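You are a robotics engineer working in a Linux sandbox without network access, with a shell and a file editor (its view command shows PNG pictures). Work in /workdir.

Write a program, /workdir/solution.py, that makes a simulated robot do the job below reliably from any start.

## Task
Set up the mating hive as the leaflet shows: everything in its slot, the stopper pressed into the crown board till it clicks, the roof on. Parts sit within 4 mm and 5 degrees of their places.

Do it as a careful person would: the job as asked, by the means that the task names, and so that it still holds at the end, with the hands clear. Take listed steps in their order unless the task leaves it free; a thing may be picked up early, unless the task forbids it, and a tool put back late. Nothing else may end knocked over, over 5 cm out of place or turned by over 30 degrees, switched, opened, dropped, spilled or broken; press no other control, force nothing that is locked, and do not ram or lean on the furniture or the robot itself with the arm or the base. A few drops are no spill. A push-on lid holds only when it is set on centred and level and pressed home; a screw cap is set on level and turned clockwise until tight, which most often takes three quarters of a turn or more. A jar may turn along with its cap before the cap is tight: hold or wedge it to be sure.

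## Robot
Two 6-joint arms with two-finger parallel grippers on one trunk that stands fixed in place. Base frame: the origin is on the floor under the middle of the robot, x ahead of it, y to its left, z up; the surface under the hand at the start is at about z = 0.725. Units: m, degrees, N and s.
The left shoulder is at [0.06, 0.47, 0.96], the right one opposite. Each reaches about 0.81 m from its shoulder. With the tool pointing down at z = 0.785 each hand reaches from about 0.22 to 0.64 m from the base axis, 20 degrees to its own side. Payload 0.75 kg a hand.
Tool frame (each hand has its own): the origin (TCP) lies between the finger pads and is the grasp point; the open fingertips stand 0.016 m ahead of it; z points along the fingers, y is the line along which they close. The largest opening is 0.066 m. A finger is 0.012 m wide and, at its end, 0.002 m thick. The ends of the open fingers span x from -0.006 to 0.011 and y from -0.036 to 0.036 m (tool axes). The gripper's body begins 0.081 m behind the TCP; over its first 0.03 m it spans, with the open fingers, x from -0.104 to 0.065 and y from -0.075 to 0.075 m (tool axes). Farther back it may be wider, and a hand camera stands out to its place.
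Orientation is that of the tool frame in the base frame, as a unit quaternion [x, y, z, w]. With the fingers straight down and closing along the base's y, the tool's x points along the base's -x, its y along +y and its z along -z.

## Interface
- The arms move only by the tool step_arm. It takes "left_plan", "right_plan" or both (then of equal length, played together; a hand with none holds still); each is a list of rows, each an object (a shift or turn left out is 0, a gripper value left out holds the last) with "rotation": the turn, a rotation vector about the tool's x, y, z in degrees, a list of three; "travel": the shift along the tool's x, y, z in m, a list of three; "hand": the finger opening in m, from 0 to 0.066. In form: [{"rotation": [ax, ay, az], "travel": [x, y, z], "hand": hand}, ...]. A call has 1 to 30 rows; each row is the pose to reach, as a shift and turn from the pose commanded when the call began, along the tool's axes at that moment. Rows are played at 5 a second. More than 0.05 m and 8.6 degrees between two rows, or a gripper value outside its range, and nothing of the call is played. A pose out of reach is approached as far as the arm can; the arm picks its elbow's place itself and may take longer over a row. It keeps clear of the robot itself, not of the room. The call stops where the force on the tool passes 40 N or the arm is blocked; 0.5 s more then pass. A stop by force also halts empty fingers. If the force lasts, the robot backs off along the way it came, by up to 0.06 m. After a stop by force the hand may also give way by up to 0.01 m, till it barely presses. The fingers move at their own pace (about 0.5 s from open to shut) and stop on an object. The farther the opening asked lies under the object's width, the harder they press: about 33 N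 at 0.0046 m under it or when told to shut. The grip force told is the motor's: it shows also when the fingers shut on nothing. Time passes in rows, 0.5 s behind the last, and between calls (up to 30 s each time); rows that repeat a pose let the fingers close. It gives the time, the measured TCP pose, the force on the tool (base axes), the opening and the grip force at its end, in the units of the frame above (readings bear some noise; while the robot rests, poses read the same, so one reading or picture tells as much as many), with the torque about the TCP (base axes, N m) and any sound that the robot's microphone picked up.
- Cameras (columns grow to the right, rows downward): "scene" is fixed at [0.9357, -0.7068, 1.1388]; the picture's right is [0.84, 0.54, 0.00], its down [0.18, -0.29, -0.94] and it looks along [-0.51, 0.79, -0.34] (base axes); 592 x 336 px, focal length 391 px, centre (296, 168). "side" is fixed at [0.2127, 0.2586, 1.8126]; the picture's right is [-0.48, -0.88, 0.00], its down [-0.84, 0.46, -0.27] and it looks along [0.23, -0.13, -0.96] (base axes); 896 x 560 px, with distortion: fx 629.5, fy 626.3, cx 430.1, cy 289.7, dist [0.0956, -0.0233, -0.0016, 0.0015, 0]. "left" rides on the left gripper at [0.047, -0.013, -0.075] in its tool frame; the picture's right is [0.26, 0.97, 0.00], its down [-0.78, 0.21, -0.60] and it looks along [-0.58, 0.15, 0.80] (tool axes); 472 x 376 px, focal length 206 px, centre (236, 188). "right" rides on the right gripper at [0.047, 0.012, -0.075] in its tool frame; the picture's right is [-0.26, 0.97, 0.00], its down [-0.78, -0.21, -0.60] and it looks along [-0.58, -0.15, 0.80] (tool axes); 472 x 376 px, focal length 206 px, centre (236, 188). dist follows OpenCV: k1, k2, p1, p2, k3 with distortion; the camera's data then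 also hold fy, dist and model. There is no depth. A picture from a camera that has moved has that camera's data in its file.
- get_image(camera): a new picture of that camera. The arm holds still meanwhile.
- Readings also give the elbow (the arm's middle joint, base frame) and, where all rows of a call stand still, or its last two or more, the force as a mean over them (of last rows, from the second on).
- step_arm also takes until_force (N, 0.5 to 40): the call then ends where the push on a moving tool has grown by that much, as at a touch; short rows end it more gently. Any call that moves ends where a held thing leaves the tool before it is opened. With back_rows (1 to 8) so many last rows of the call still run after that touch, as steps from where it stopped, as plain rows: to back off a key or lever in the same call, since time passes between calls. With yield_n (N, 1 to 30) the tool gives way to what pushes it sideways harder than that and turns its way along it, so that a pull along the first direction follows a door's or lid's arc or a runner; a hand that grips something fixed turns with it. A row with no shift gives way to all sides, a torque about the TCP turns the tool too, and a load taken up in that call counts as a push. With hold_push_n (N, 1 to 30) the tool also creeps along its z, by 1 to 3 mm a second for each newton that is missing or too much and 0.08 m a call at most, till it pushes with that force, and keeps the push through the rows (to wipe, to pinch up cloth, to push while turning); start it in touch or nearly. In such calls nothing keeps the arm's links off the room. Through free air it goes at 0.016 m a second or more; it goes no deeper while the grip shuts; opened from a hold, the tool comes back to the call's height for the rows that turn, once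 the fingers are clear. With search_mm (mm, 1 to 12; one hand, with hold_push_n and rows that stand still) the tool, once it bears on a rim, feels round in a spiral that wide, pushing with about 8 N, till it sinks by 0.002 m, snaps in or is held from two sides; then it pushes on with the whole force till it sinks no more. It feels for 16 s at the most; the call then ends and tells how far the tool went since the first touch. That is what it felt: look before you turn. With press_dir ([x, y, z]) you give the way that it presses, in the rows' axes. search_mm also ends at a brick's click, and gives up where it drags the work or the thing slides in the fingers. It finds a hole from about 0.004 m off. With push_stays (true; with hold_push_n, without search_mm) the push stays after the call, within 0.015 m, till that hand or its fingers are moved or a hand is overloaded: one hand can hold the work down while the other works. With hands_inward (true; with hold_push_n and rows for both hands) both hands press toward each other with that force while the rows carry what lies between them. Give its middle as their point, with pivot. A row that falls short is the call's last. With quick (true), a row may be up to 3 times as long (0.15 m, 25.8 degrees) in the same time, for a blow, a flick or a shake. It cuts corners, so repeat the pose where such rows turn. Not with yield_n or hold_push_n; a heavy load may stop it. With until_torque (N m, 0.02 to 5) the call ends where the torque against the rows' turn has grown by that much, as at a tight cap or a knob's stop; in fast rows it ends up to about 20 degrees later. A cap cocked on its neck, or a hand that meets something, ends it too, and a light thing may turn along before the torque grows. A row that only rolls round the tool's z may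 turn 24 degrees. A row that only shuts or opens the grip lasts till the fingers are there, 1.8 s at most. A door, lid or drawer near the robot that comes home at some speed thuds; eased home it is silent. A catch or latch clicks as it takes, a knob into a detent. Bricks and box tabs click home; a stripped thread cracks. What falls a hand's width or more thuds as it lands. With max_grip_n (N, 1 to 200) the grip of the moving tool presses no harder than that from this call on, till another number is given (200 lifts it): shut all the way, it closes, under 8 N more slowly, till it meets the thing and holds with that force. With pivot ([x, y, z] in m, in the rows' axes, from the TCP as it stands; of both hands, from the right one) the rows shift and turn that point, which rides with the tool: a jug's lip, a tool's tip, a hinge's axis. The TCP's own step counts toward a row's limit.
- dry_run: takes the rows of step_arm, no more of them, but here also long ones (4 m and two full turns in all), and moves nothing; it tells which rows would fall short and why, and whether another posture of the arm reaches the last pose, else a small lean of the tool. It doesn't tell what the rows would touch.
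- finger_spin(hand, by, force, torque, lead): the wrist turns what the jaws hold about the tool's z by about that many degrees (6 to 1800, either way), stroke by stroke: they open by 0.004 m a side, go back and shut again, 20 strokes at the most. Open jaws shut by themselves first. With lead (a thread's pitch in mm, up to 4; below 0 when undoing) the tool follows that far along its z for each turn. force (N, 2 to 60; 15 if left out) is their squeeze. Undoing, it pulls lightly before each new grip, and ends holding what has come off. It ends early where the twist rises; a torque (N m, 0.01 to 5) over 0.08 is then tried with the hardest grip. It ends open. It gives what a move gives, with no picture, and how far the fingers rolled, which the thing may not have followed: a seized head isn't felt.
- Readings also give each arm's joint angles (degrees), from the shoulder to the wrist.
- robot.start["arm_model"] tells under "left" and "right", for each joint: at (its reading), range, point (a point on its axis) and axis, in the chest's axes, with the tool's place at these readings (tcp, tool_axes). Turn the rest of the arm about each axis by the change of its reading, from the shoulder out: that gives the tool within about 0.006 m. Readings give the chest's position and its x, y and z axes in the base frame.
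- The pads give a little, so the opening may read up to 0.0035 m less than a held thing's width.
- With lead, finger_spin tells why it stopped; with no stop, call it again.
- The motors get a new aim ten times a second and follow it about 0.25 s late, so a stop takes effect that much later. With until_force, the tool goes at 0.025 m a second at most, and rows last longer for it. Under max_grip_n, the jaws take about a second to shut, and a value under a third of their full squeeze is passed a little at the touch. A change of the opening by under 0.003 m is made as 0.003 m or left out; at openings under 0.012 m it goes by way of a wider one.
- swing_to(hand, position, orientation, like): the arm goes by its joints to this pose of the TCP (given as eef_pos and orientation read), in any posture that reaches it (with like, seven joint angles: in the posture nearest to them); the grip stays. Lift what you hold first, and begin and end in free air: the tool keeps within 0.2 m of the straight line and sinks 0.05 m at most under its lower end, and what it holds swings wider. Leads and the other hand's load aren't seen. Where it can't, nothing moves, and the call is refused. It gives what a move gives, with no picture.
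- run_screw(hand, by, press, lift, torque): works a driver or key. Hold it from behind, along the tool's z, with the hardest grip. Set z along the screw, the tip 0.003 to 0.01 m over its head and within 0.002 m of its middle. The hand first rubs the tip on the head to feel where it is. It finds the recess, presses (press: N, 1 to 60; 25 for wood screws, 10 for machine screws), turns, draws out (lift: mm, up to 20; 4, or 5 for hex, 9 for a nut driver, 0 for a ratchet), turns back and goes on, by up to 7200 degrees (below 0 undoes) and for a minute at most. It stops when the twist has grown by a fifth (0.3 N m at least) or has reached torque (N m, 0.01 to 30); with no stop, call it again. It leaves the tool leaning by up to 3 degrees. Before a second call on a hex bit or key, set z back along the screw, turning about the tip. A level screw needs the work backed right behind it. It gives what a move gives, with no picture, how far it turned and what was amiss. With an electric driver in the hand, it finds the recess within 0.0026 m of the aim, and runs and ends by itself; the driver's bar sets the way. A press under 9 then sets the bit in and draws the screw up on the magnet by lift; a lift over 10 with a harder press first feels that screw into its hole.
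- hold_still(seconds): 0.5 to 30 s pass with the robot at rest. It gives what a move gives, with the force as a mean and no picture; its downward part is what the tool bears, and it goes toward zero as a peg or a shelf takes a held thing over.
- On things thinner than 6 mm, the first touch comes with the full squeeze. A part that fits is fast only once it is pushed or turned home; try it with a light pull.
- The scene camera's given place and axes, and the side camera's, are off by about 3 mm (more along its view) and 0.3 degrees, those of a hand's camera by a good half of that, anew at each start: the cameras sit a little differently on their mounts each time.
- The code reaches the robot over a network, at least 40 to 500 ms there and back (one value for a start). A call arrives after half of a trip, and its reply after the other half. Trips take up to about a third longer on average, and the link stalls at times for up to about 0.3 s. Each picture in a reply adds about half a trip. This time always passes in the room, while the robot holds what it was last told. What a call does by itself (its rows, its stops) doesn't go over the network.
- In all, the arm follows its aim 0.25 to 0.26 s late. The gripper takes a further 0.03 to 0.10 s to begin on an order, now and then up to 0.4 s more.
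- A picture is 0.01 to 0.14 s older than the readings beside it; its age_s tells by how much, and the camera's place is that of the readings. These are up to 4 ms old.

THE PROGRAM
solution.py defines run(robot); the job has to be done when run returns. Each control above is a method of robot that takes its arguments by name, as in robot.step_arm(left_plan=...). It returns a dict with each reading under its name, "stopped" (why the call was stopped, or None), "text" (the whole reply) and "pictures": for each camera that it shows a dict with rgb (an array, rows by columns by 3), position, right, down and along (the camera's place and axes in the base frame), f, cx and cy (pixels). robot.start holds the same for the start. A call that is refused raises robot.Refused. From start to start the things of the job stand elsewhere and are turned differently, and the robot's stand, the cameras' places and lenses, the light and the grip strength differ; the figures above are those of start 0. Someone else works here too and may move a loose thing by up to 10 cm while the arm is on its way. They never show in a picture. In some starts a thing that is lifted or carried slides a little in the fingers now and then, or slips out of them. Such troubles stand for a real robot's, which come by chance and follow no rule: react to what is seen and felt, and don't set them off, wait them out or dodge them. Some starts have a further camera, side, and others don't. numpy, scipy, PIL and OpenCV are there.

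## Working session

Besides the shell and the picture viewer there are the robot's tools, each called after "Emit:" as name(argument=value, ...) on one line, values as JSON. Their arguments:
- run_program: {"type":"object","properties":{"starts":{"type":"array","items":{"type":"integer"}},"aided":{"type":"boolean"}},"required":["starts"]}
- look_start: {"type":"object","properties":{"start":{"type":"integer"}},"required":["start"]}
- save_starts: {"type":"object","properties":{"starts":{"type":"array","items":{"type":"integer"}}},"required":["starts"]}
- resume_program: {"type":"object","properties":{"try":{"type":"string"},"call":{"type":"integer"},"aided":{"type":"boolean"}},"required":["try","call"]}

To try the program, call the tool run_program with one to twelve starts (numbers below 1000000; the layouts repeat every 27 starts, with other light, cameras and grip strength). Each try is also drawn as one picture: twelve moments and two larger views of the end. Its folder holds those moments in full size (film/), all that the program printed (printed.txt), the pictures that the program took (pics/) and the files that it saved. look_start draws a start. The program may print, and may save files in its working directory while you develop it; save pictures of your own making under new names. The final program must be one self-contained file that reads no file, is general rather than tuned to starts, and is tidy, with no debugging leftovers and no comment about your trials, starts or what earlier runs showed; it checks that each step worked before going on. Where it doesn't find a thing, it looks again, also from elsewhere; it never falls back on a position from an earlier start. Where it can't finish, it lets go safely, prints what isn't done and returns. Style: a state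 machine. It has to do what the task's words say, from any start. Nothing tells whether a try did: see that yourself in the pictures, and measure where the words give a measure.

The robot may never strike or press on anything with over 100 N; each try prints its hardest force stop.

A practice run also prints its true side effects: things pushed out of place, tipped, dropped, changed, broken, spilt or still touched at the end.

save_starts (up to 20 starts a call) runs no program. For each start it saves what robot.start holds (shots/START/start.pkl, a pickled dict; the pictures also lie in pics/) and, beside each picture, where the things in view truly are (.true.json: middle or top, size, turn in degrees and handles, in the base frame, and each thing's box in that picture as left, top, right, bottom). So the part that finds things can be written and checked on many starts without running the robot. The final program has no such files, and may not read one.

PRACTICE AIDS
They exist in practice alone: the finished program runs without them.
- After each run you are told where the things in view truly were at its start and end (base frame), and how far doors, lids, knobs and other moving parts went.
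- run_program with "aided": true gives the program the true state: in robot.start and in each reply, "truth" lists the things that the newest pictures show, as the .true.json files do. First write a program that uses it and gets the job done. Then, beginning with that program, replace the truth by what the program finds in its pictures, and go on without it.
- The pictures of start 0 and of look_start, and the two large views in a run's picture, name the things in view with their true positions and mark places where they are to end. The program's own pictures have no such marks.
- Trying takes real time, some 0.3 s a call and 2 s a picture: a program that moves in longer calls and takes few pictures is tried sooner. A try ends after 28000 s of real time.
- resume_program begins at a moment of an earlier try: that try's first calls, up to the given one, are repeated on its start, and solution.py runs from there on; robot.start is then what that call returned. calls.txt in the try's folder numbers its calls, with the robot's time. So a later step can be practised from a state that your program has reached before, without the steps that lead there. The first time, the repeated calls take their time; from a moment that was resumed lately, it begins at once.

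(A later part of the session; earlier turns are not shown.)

View /workdir/v/a.png

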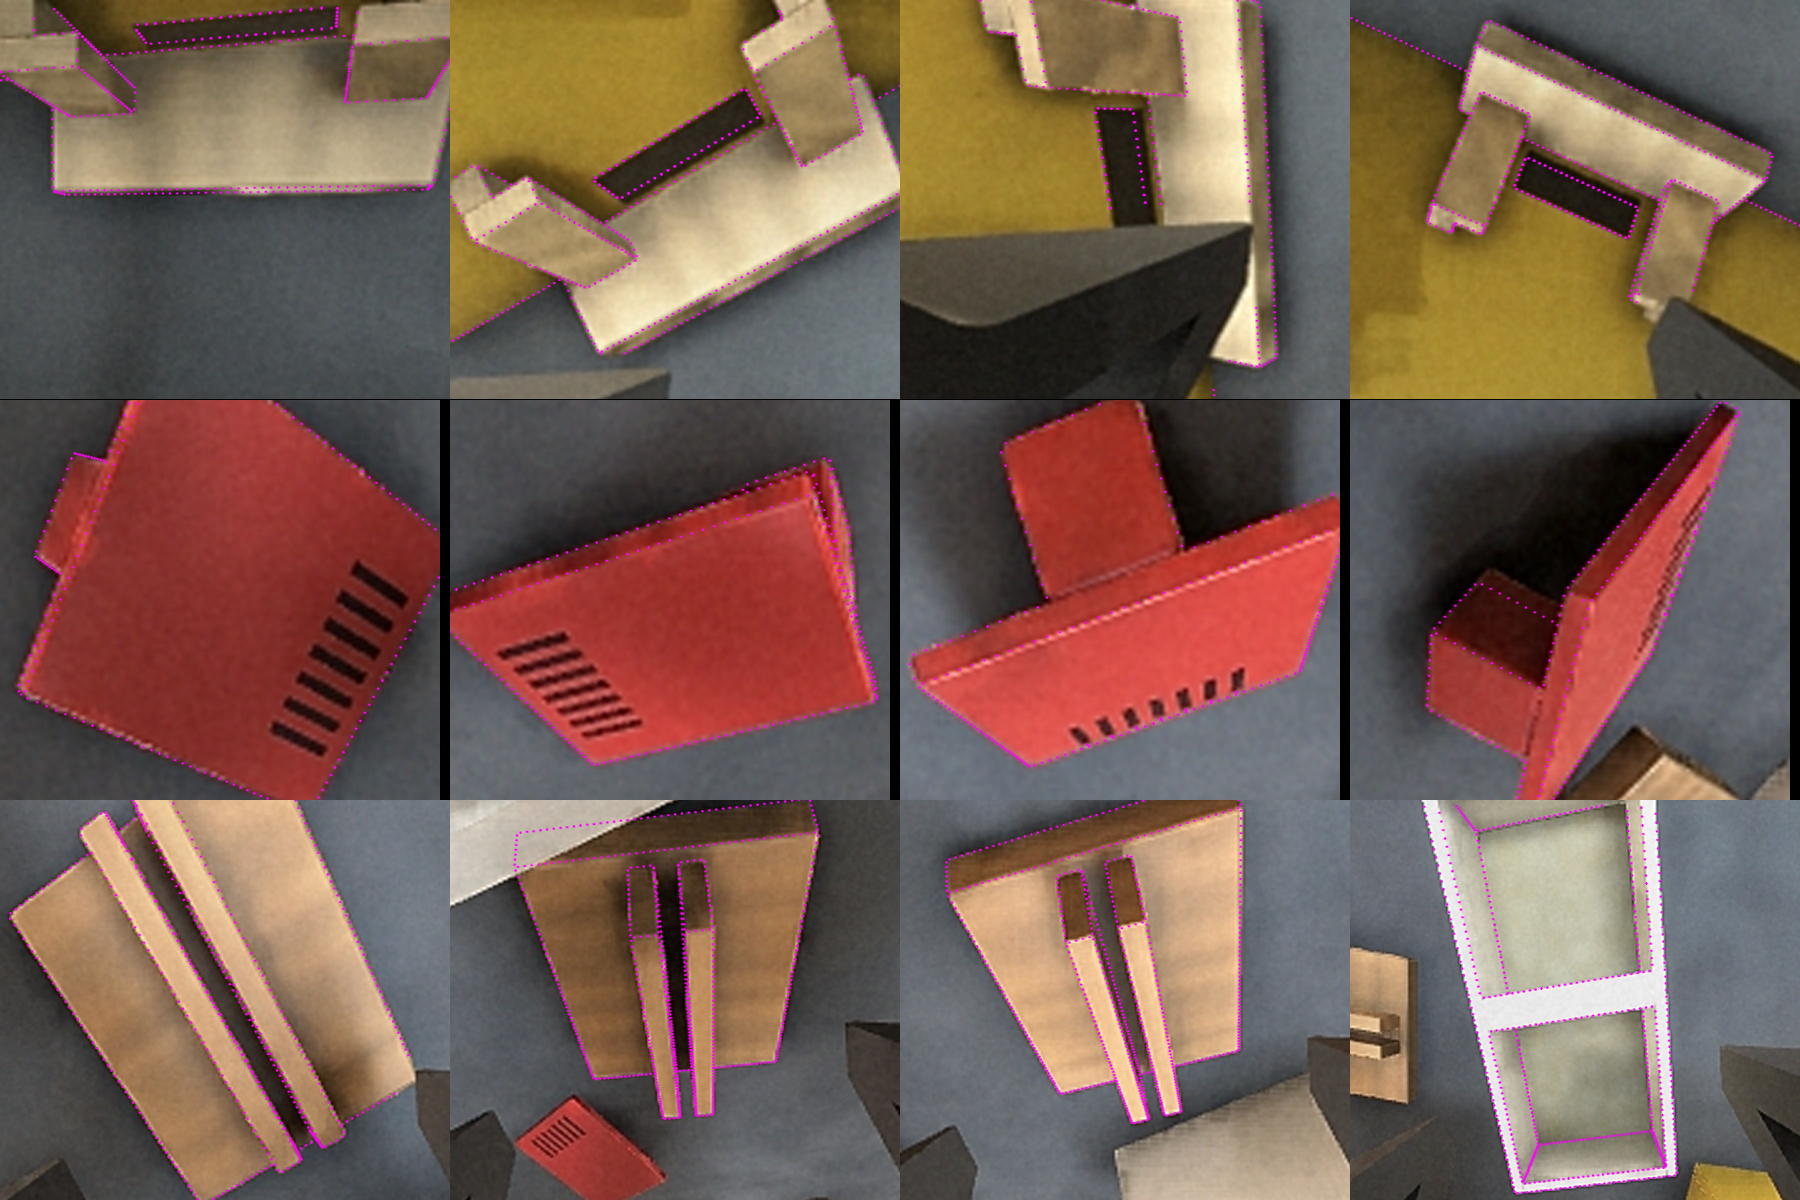

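View /workdir/v/b.png

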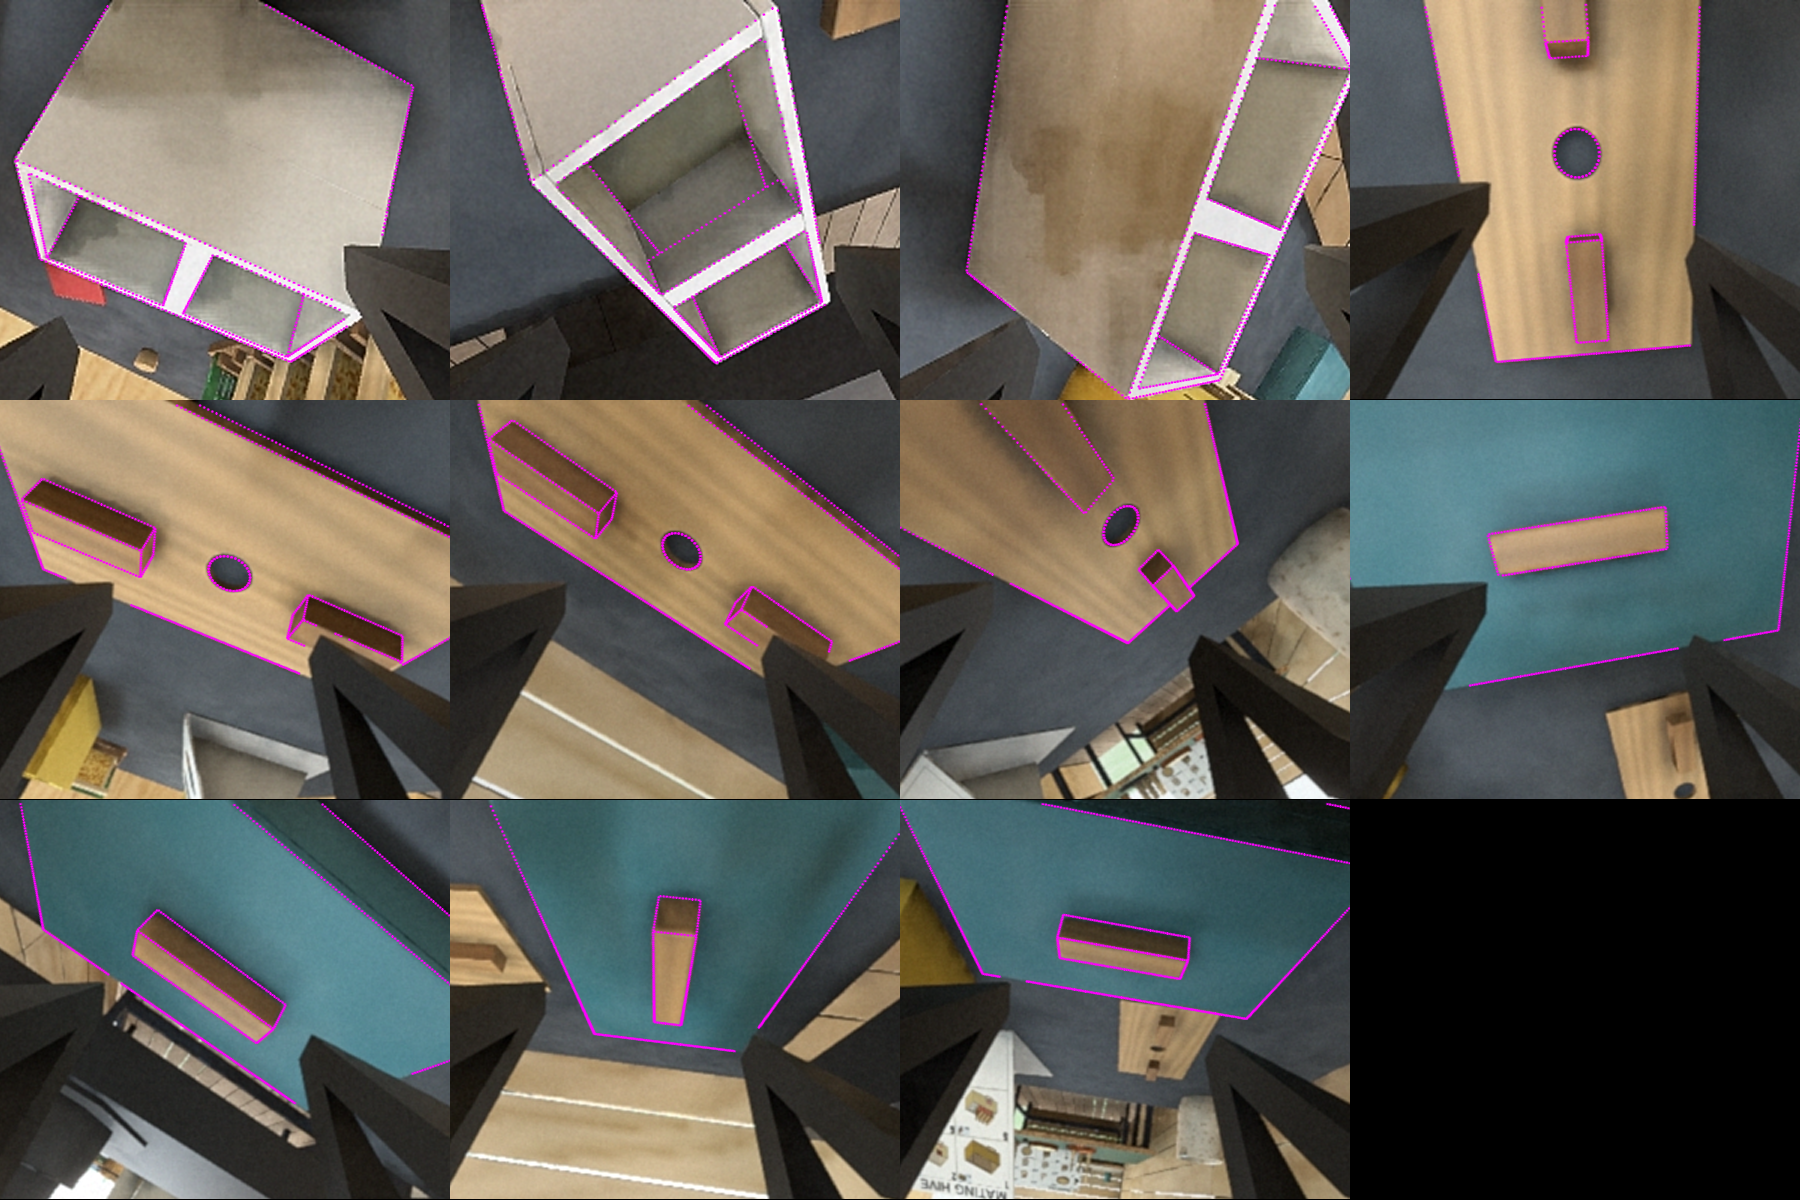

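```bash
cd /workdir; ls; ls dev runs; cat dev/kin.py dev/common.py dev/ex.py
```

```text
dev
pics
runs
shots
solution.py
start0
v
dev:
__pycache__
common.py
ex.py
kin.py
m1.py
m2.py
meas.py
meas2.py
vis.py

runs:
003_start0
004_start6
004_start8
005_start20
006_start25
007_start3
import numpy as np, math
from scipy.spatial.transform import Rotation as Rot
def rot(v):
    return Rot.from_rotvec(v).as_matrix()
def Rx(d): return rot([math.radians(d),0,0])
def Ry(d): return rot([0,math.radians(d),0])
def Rz(d): return rot([0,0,math.radians(d)])
def pose(p=(0,0,0),R=None):
    T=np.eye(4); T[:3,3]=p
    if R is not None: T[:3,:3]=R
    return T
def inv(T):
    return pose(-T[:3,:3].T@T[:3,3],T[:3,:3].T)
def rv(R): return Rot.from_matrix(R).as_rotvec()
DOWN=np.diag([-1.,1,-1])
SH={'left':np.array([.06,.47,.96]),'right':np.array([.06,-.47,.96])}
L1=math.hypot(.3,.06); A1=math.atan2(.06,.3); L2=.3; L3=.1997
LIM=np.array([[-175,175],[-104,70],[2,178],[-175,175],[-105,126],[-175,175]],float)
SG={'left':np.array([-1,1,1,-1,1,-1.]),'right':np.array([1,1,1,1,1,1.])}
FL=Rz(0)
def fk(h,q):
    q=np.array(q)*SG[h]
    R1=Rz(q[0]); R2=R1@Ry(q[1]); e=SH[h]+R2@[.06,0,.3]; R3=R2@Ry(q[2]); w=e+R3@[0,0,L2]
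    R=R3@Rz(q[3])@Ry(q[4])@Rz(q[5])
    return pose(w+R[:,2]*L3,R),e,w
def ik(h,T):
    R=T[:3,:3]; w=T[:3,3]-R[:,2]*L3-SH[h]
    r=math.hypot(w[0],w[1]); d=math.hypot(r,w[2])
    if d>L1+L2-1e-4 or d<0.1: return []
    q0=math.atan2(w[1],w[0])
    a=math.acos((L1*L1+d*d-L2*L2)/(2*L1*d)); b=math.acos((L2*L2+d*d-L1*L1)/(2*L2*d))
    phi=math.atan2(r,w[2]); q1=phi-a-A1; q2=phi+b-q1
    M=(rot([0,0,q0])@rot([0,q1+q2,0])).T@R
    out=[]
    for s in (1,-1):
        q4=s*math.acos(max(-1,min(1,M[2,2]))); q3=math.atan2(s*M[1,2],s*M[0,2]); q5=math.atan2(s*M[2,1],-s*M[2,0])
        q=np.degrees([q0,q1,q2,q3,q4,q5])*SG[h]
        if np.all(q>=LIM[:,0]) and np.all(q<=LIM[:,1]): out.append(q)
    return out
def readT(r,h): return pose(r[h+'_eef_pos'],Rot.from_quat(r[h+'_orientation']).as_matrix())
def readq(r,h):
    q=r[h+'_joint angles']; return np.array(q[:2]+q[3:])
def camT(p): return pose(p['position'],Rot.from_matrix(np.array([p['right'],p['down'],p['along']]).T).as_matrix())
import pickle, json, glob, os, numpy as np, cv2
def start(s): return pickle.load(open(f'/workdir/shots/{s}/start.pkl','rb'))
def truth(s):
    out={}
    for c in ['side','scene','left','right']:
        f=f'/workdir/shots/{s}/pics/000_{c}.true.json'
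        if not os.path.exists(f): continue
        for t in json.load(open(f))['things']:
            out[(t['name'],tuple(t['centre']))]=t
    return list(out.values())
def save(name,rgb): cv2.imwrite('/workdir/v/'+name,cv2.cvtColor(np.ascontiguousarray(rgb),cv2.COLOR_RGB2BGR))
def load(p): return cv2.cvtColor(cv2.imread(p),cv2.COLOR_BGR2RGB)
def sheet(ims,cols):
    h=max(i.shape[0] for i in ims); w=max(i.shape[1] for i in ims)
    rows=(len(ims)+cols-1)//cols
    S=np.zeros((rows*h,cols*w,3),np.uint8)
    for k,i in enumerate(ims):
        S[k//cols*h:k//cols*h+i.shape[0],k%cols*w:k%cols*w+i.shape[1]]=i
    return S
def zoom(im,x0,y0,x1,y1,k): return cv2.resize(im[y0:y1,x0:x1],None,fx=k,fy=k,interpolation=cv2.INTER_CUBIC)
from kin import *
import pickle, json
CAM={'left':pose([.0471,-.0125,-.0755],Rot.from_matrix([[.2565,-.7758,-.5765],[.9665,.2058,.1531],[0,-.5965,.8026]]).as_matrix()),
     'right':pose([.0471,.0126,-.0746],Rot.from_matrix([[-.2562,-.7757,-.5767],[.9666,-.2055,-.153],[0,-.5966,.8025]]).as_matrix())}
def thing(tr,name,k=0):
    t=[t for t in tr if t['name']==name][k]
    return pose([t['centre'][0],t['centre'][1],t['foot_top_z'][0]],Rz(t['yaw']))
class Ex:
    def __init__(s,robot):
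        s.r=robot; s.last=robot.start; s.cmd={h:readT(robot.start,h) for h in('left','right')}; s.log=[]
    def swing(s,h,T):
        try:
            s.last=s.r.swing_to(hand=h,position=T[:3,3].tolist(),orientation=Rot.from_matrix(T[:3,:3]).as_quat().tolist())
        except s.r.Refused as e:
            print('refused',e); return False
        s.cmd[h]=T.copy(); 
        if s.last['stopped']: print('stopped',s.last['stopped'])
        return True
    def move(s,h,T,speed=.03,hand=None,extra=0,**kw):
        D=inv(s.cmd[h])@T; v=np.degrees(rv(D[:3,:3])); n=max(1,int(math.ceil(max(np.linalg.norm(D[:3,3])/speed,np.linalg.norm(v)/7))))
        if n+extra>30:
            s.move(h,s.cmd[h]@pose(D[:3,3]/2,rot(np.radians(v/2))),speed,hand); return s.move(h,T,speed,hand,extra,**kw)
        rows=[{'travel':(D[:3,3]*min(i,n)/n).tolist(),'rotation':(v*min(i,n)/n).tolist()} for i in range(1,n+1+extra)]
        if hand is not None: rows[0]['hand']=hand
        s.last=s.r.step_arm(**{h+'_plan':rows},**kw); s.cmd[h]=T.copy()
        if s.last['stopped']: print('stopped',s.last['stopped'])
        return s.last
    def grip(s,h,w,**kw):
        s.last=s.r.step_arm(**{h+'_plan':[{'hand':w}]*3},**kw); return s.last
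    def at(s,h): return readT(s.last,h)
    def shot(s,c,tag=''):
        r=s.r.get_image(camera=c)
        s.log.append(dict(cam=c,tag=tag,pic=r['pictures'][c],truth=r.get('truth'),read={k:v for k,v in s.last.items() if k not in('pictures','text','truth')},cmd=dict(s.cmd)))
        return r
    def dump(s): pickle.dump(s.log,open('log.pkl','wb'))

def grid(x,y,z,n=(3,3,2)):
    return np.array(np.meshgrid(np.linspace(*x,n[0]),np.linspace(*y,n[1]),np.linspace(*z,n[2]))).reshape(3,-1).T
GP=np.vstack([grid((-.006,.011),(-.036,.036),(0,.016),(2,2,2)),grid((-.025,.025),(-.055,.055),(-.06,-.04),(2,2,2)),grid((-.104,.065),(-.075,.075),(-.12,-.081),(7,6,2)),grid((-.04,.04),(-.05,.05),(-.25,-.14),(3,3,3))])
def boxes(tr):
    B=[]
    for t in tr:
        s=np.array(t['size'])/2; c=np.array(t['centre'])
        if t['name']=='entrance slide': s=np.array([.035,.035,.02])
        B.append((pose(c,Rz(t['yaw'])),s))
    B.append((pose([.5,0,.6]),np.array([2,2,.125])))
    B.append((pose([0,0,.85]),np.array([.17,.7,.05])))
    return B
def clear(T,B):
    P=GP@T[:3,:3].T+T[:3,3]; m=9
    for X,s in B:
        q=np.abs((P-X[:3,3])@X[:3,:3])-s
        m=min(m,(np.linalg.norm(np.maximum(q,0),axis=1)+np.minimum(q.max(1),0)).min())
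    return m
def lookat(h,target,frm,B,pix=(236,100),margin=.018):
    """camera at frm, target at the pixel pix; best roll"""
    d=np.array(target)-frm; d/=np.linalg.norm(d)
    ray=CAM[h][:3,:3]@np.array([(pix[0]-236)/205.7,(pix[1]-188)/205.7,1]); ray/=np.linalg.norm(ray)
    R0=Rot.align_vectors([d],[ray])[0].as_matrix(); best=None
    for a in range(0,360,10):
        R=rot(d*math.radians(a))@R0; T=pose(frm-R@CAM[h][:3,3],R)
        q=ik(h,T)
        if not q or q[0][2]<25 or abs(q[0][4])<15: continue
        c=clear(T,B); 
        if c<margin: continue
        sc=min(c,.04)-abs(q[0][3])*1e-4-abs(q[0][5])*2e-5
        if best is None or sc>best[0]: best=(sc,T)
    return None if best is None else best[1]
def visit(e,h,T,tag,cams=None):
    up=e.cmd[h].copy(); up[2,3]=max(up[2,3],.96)
    if not ik(h,up): up[:2,3]+=(SH[h][:2]-up[:2,3])*.08
    if up[2,3]>e.cmd[h][2,3]: e.move(h,up)
    U=T.copy(); U[2,3]=max(U[2,3],.96)
    if not ik(h,U): U[:2,3]+=(SH[h][:2]-U[:2,3])*.08
    if not e.swing(h,U): return
    e.move(h,T,extra=2,hand=.066)
    for c in cams or [h]: r=e.shot(c,tag)
    print(tag,(inv(T)@e.at(h))[:3,3].round(4),readq(e.last,h))
    return r
```

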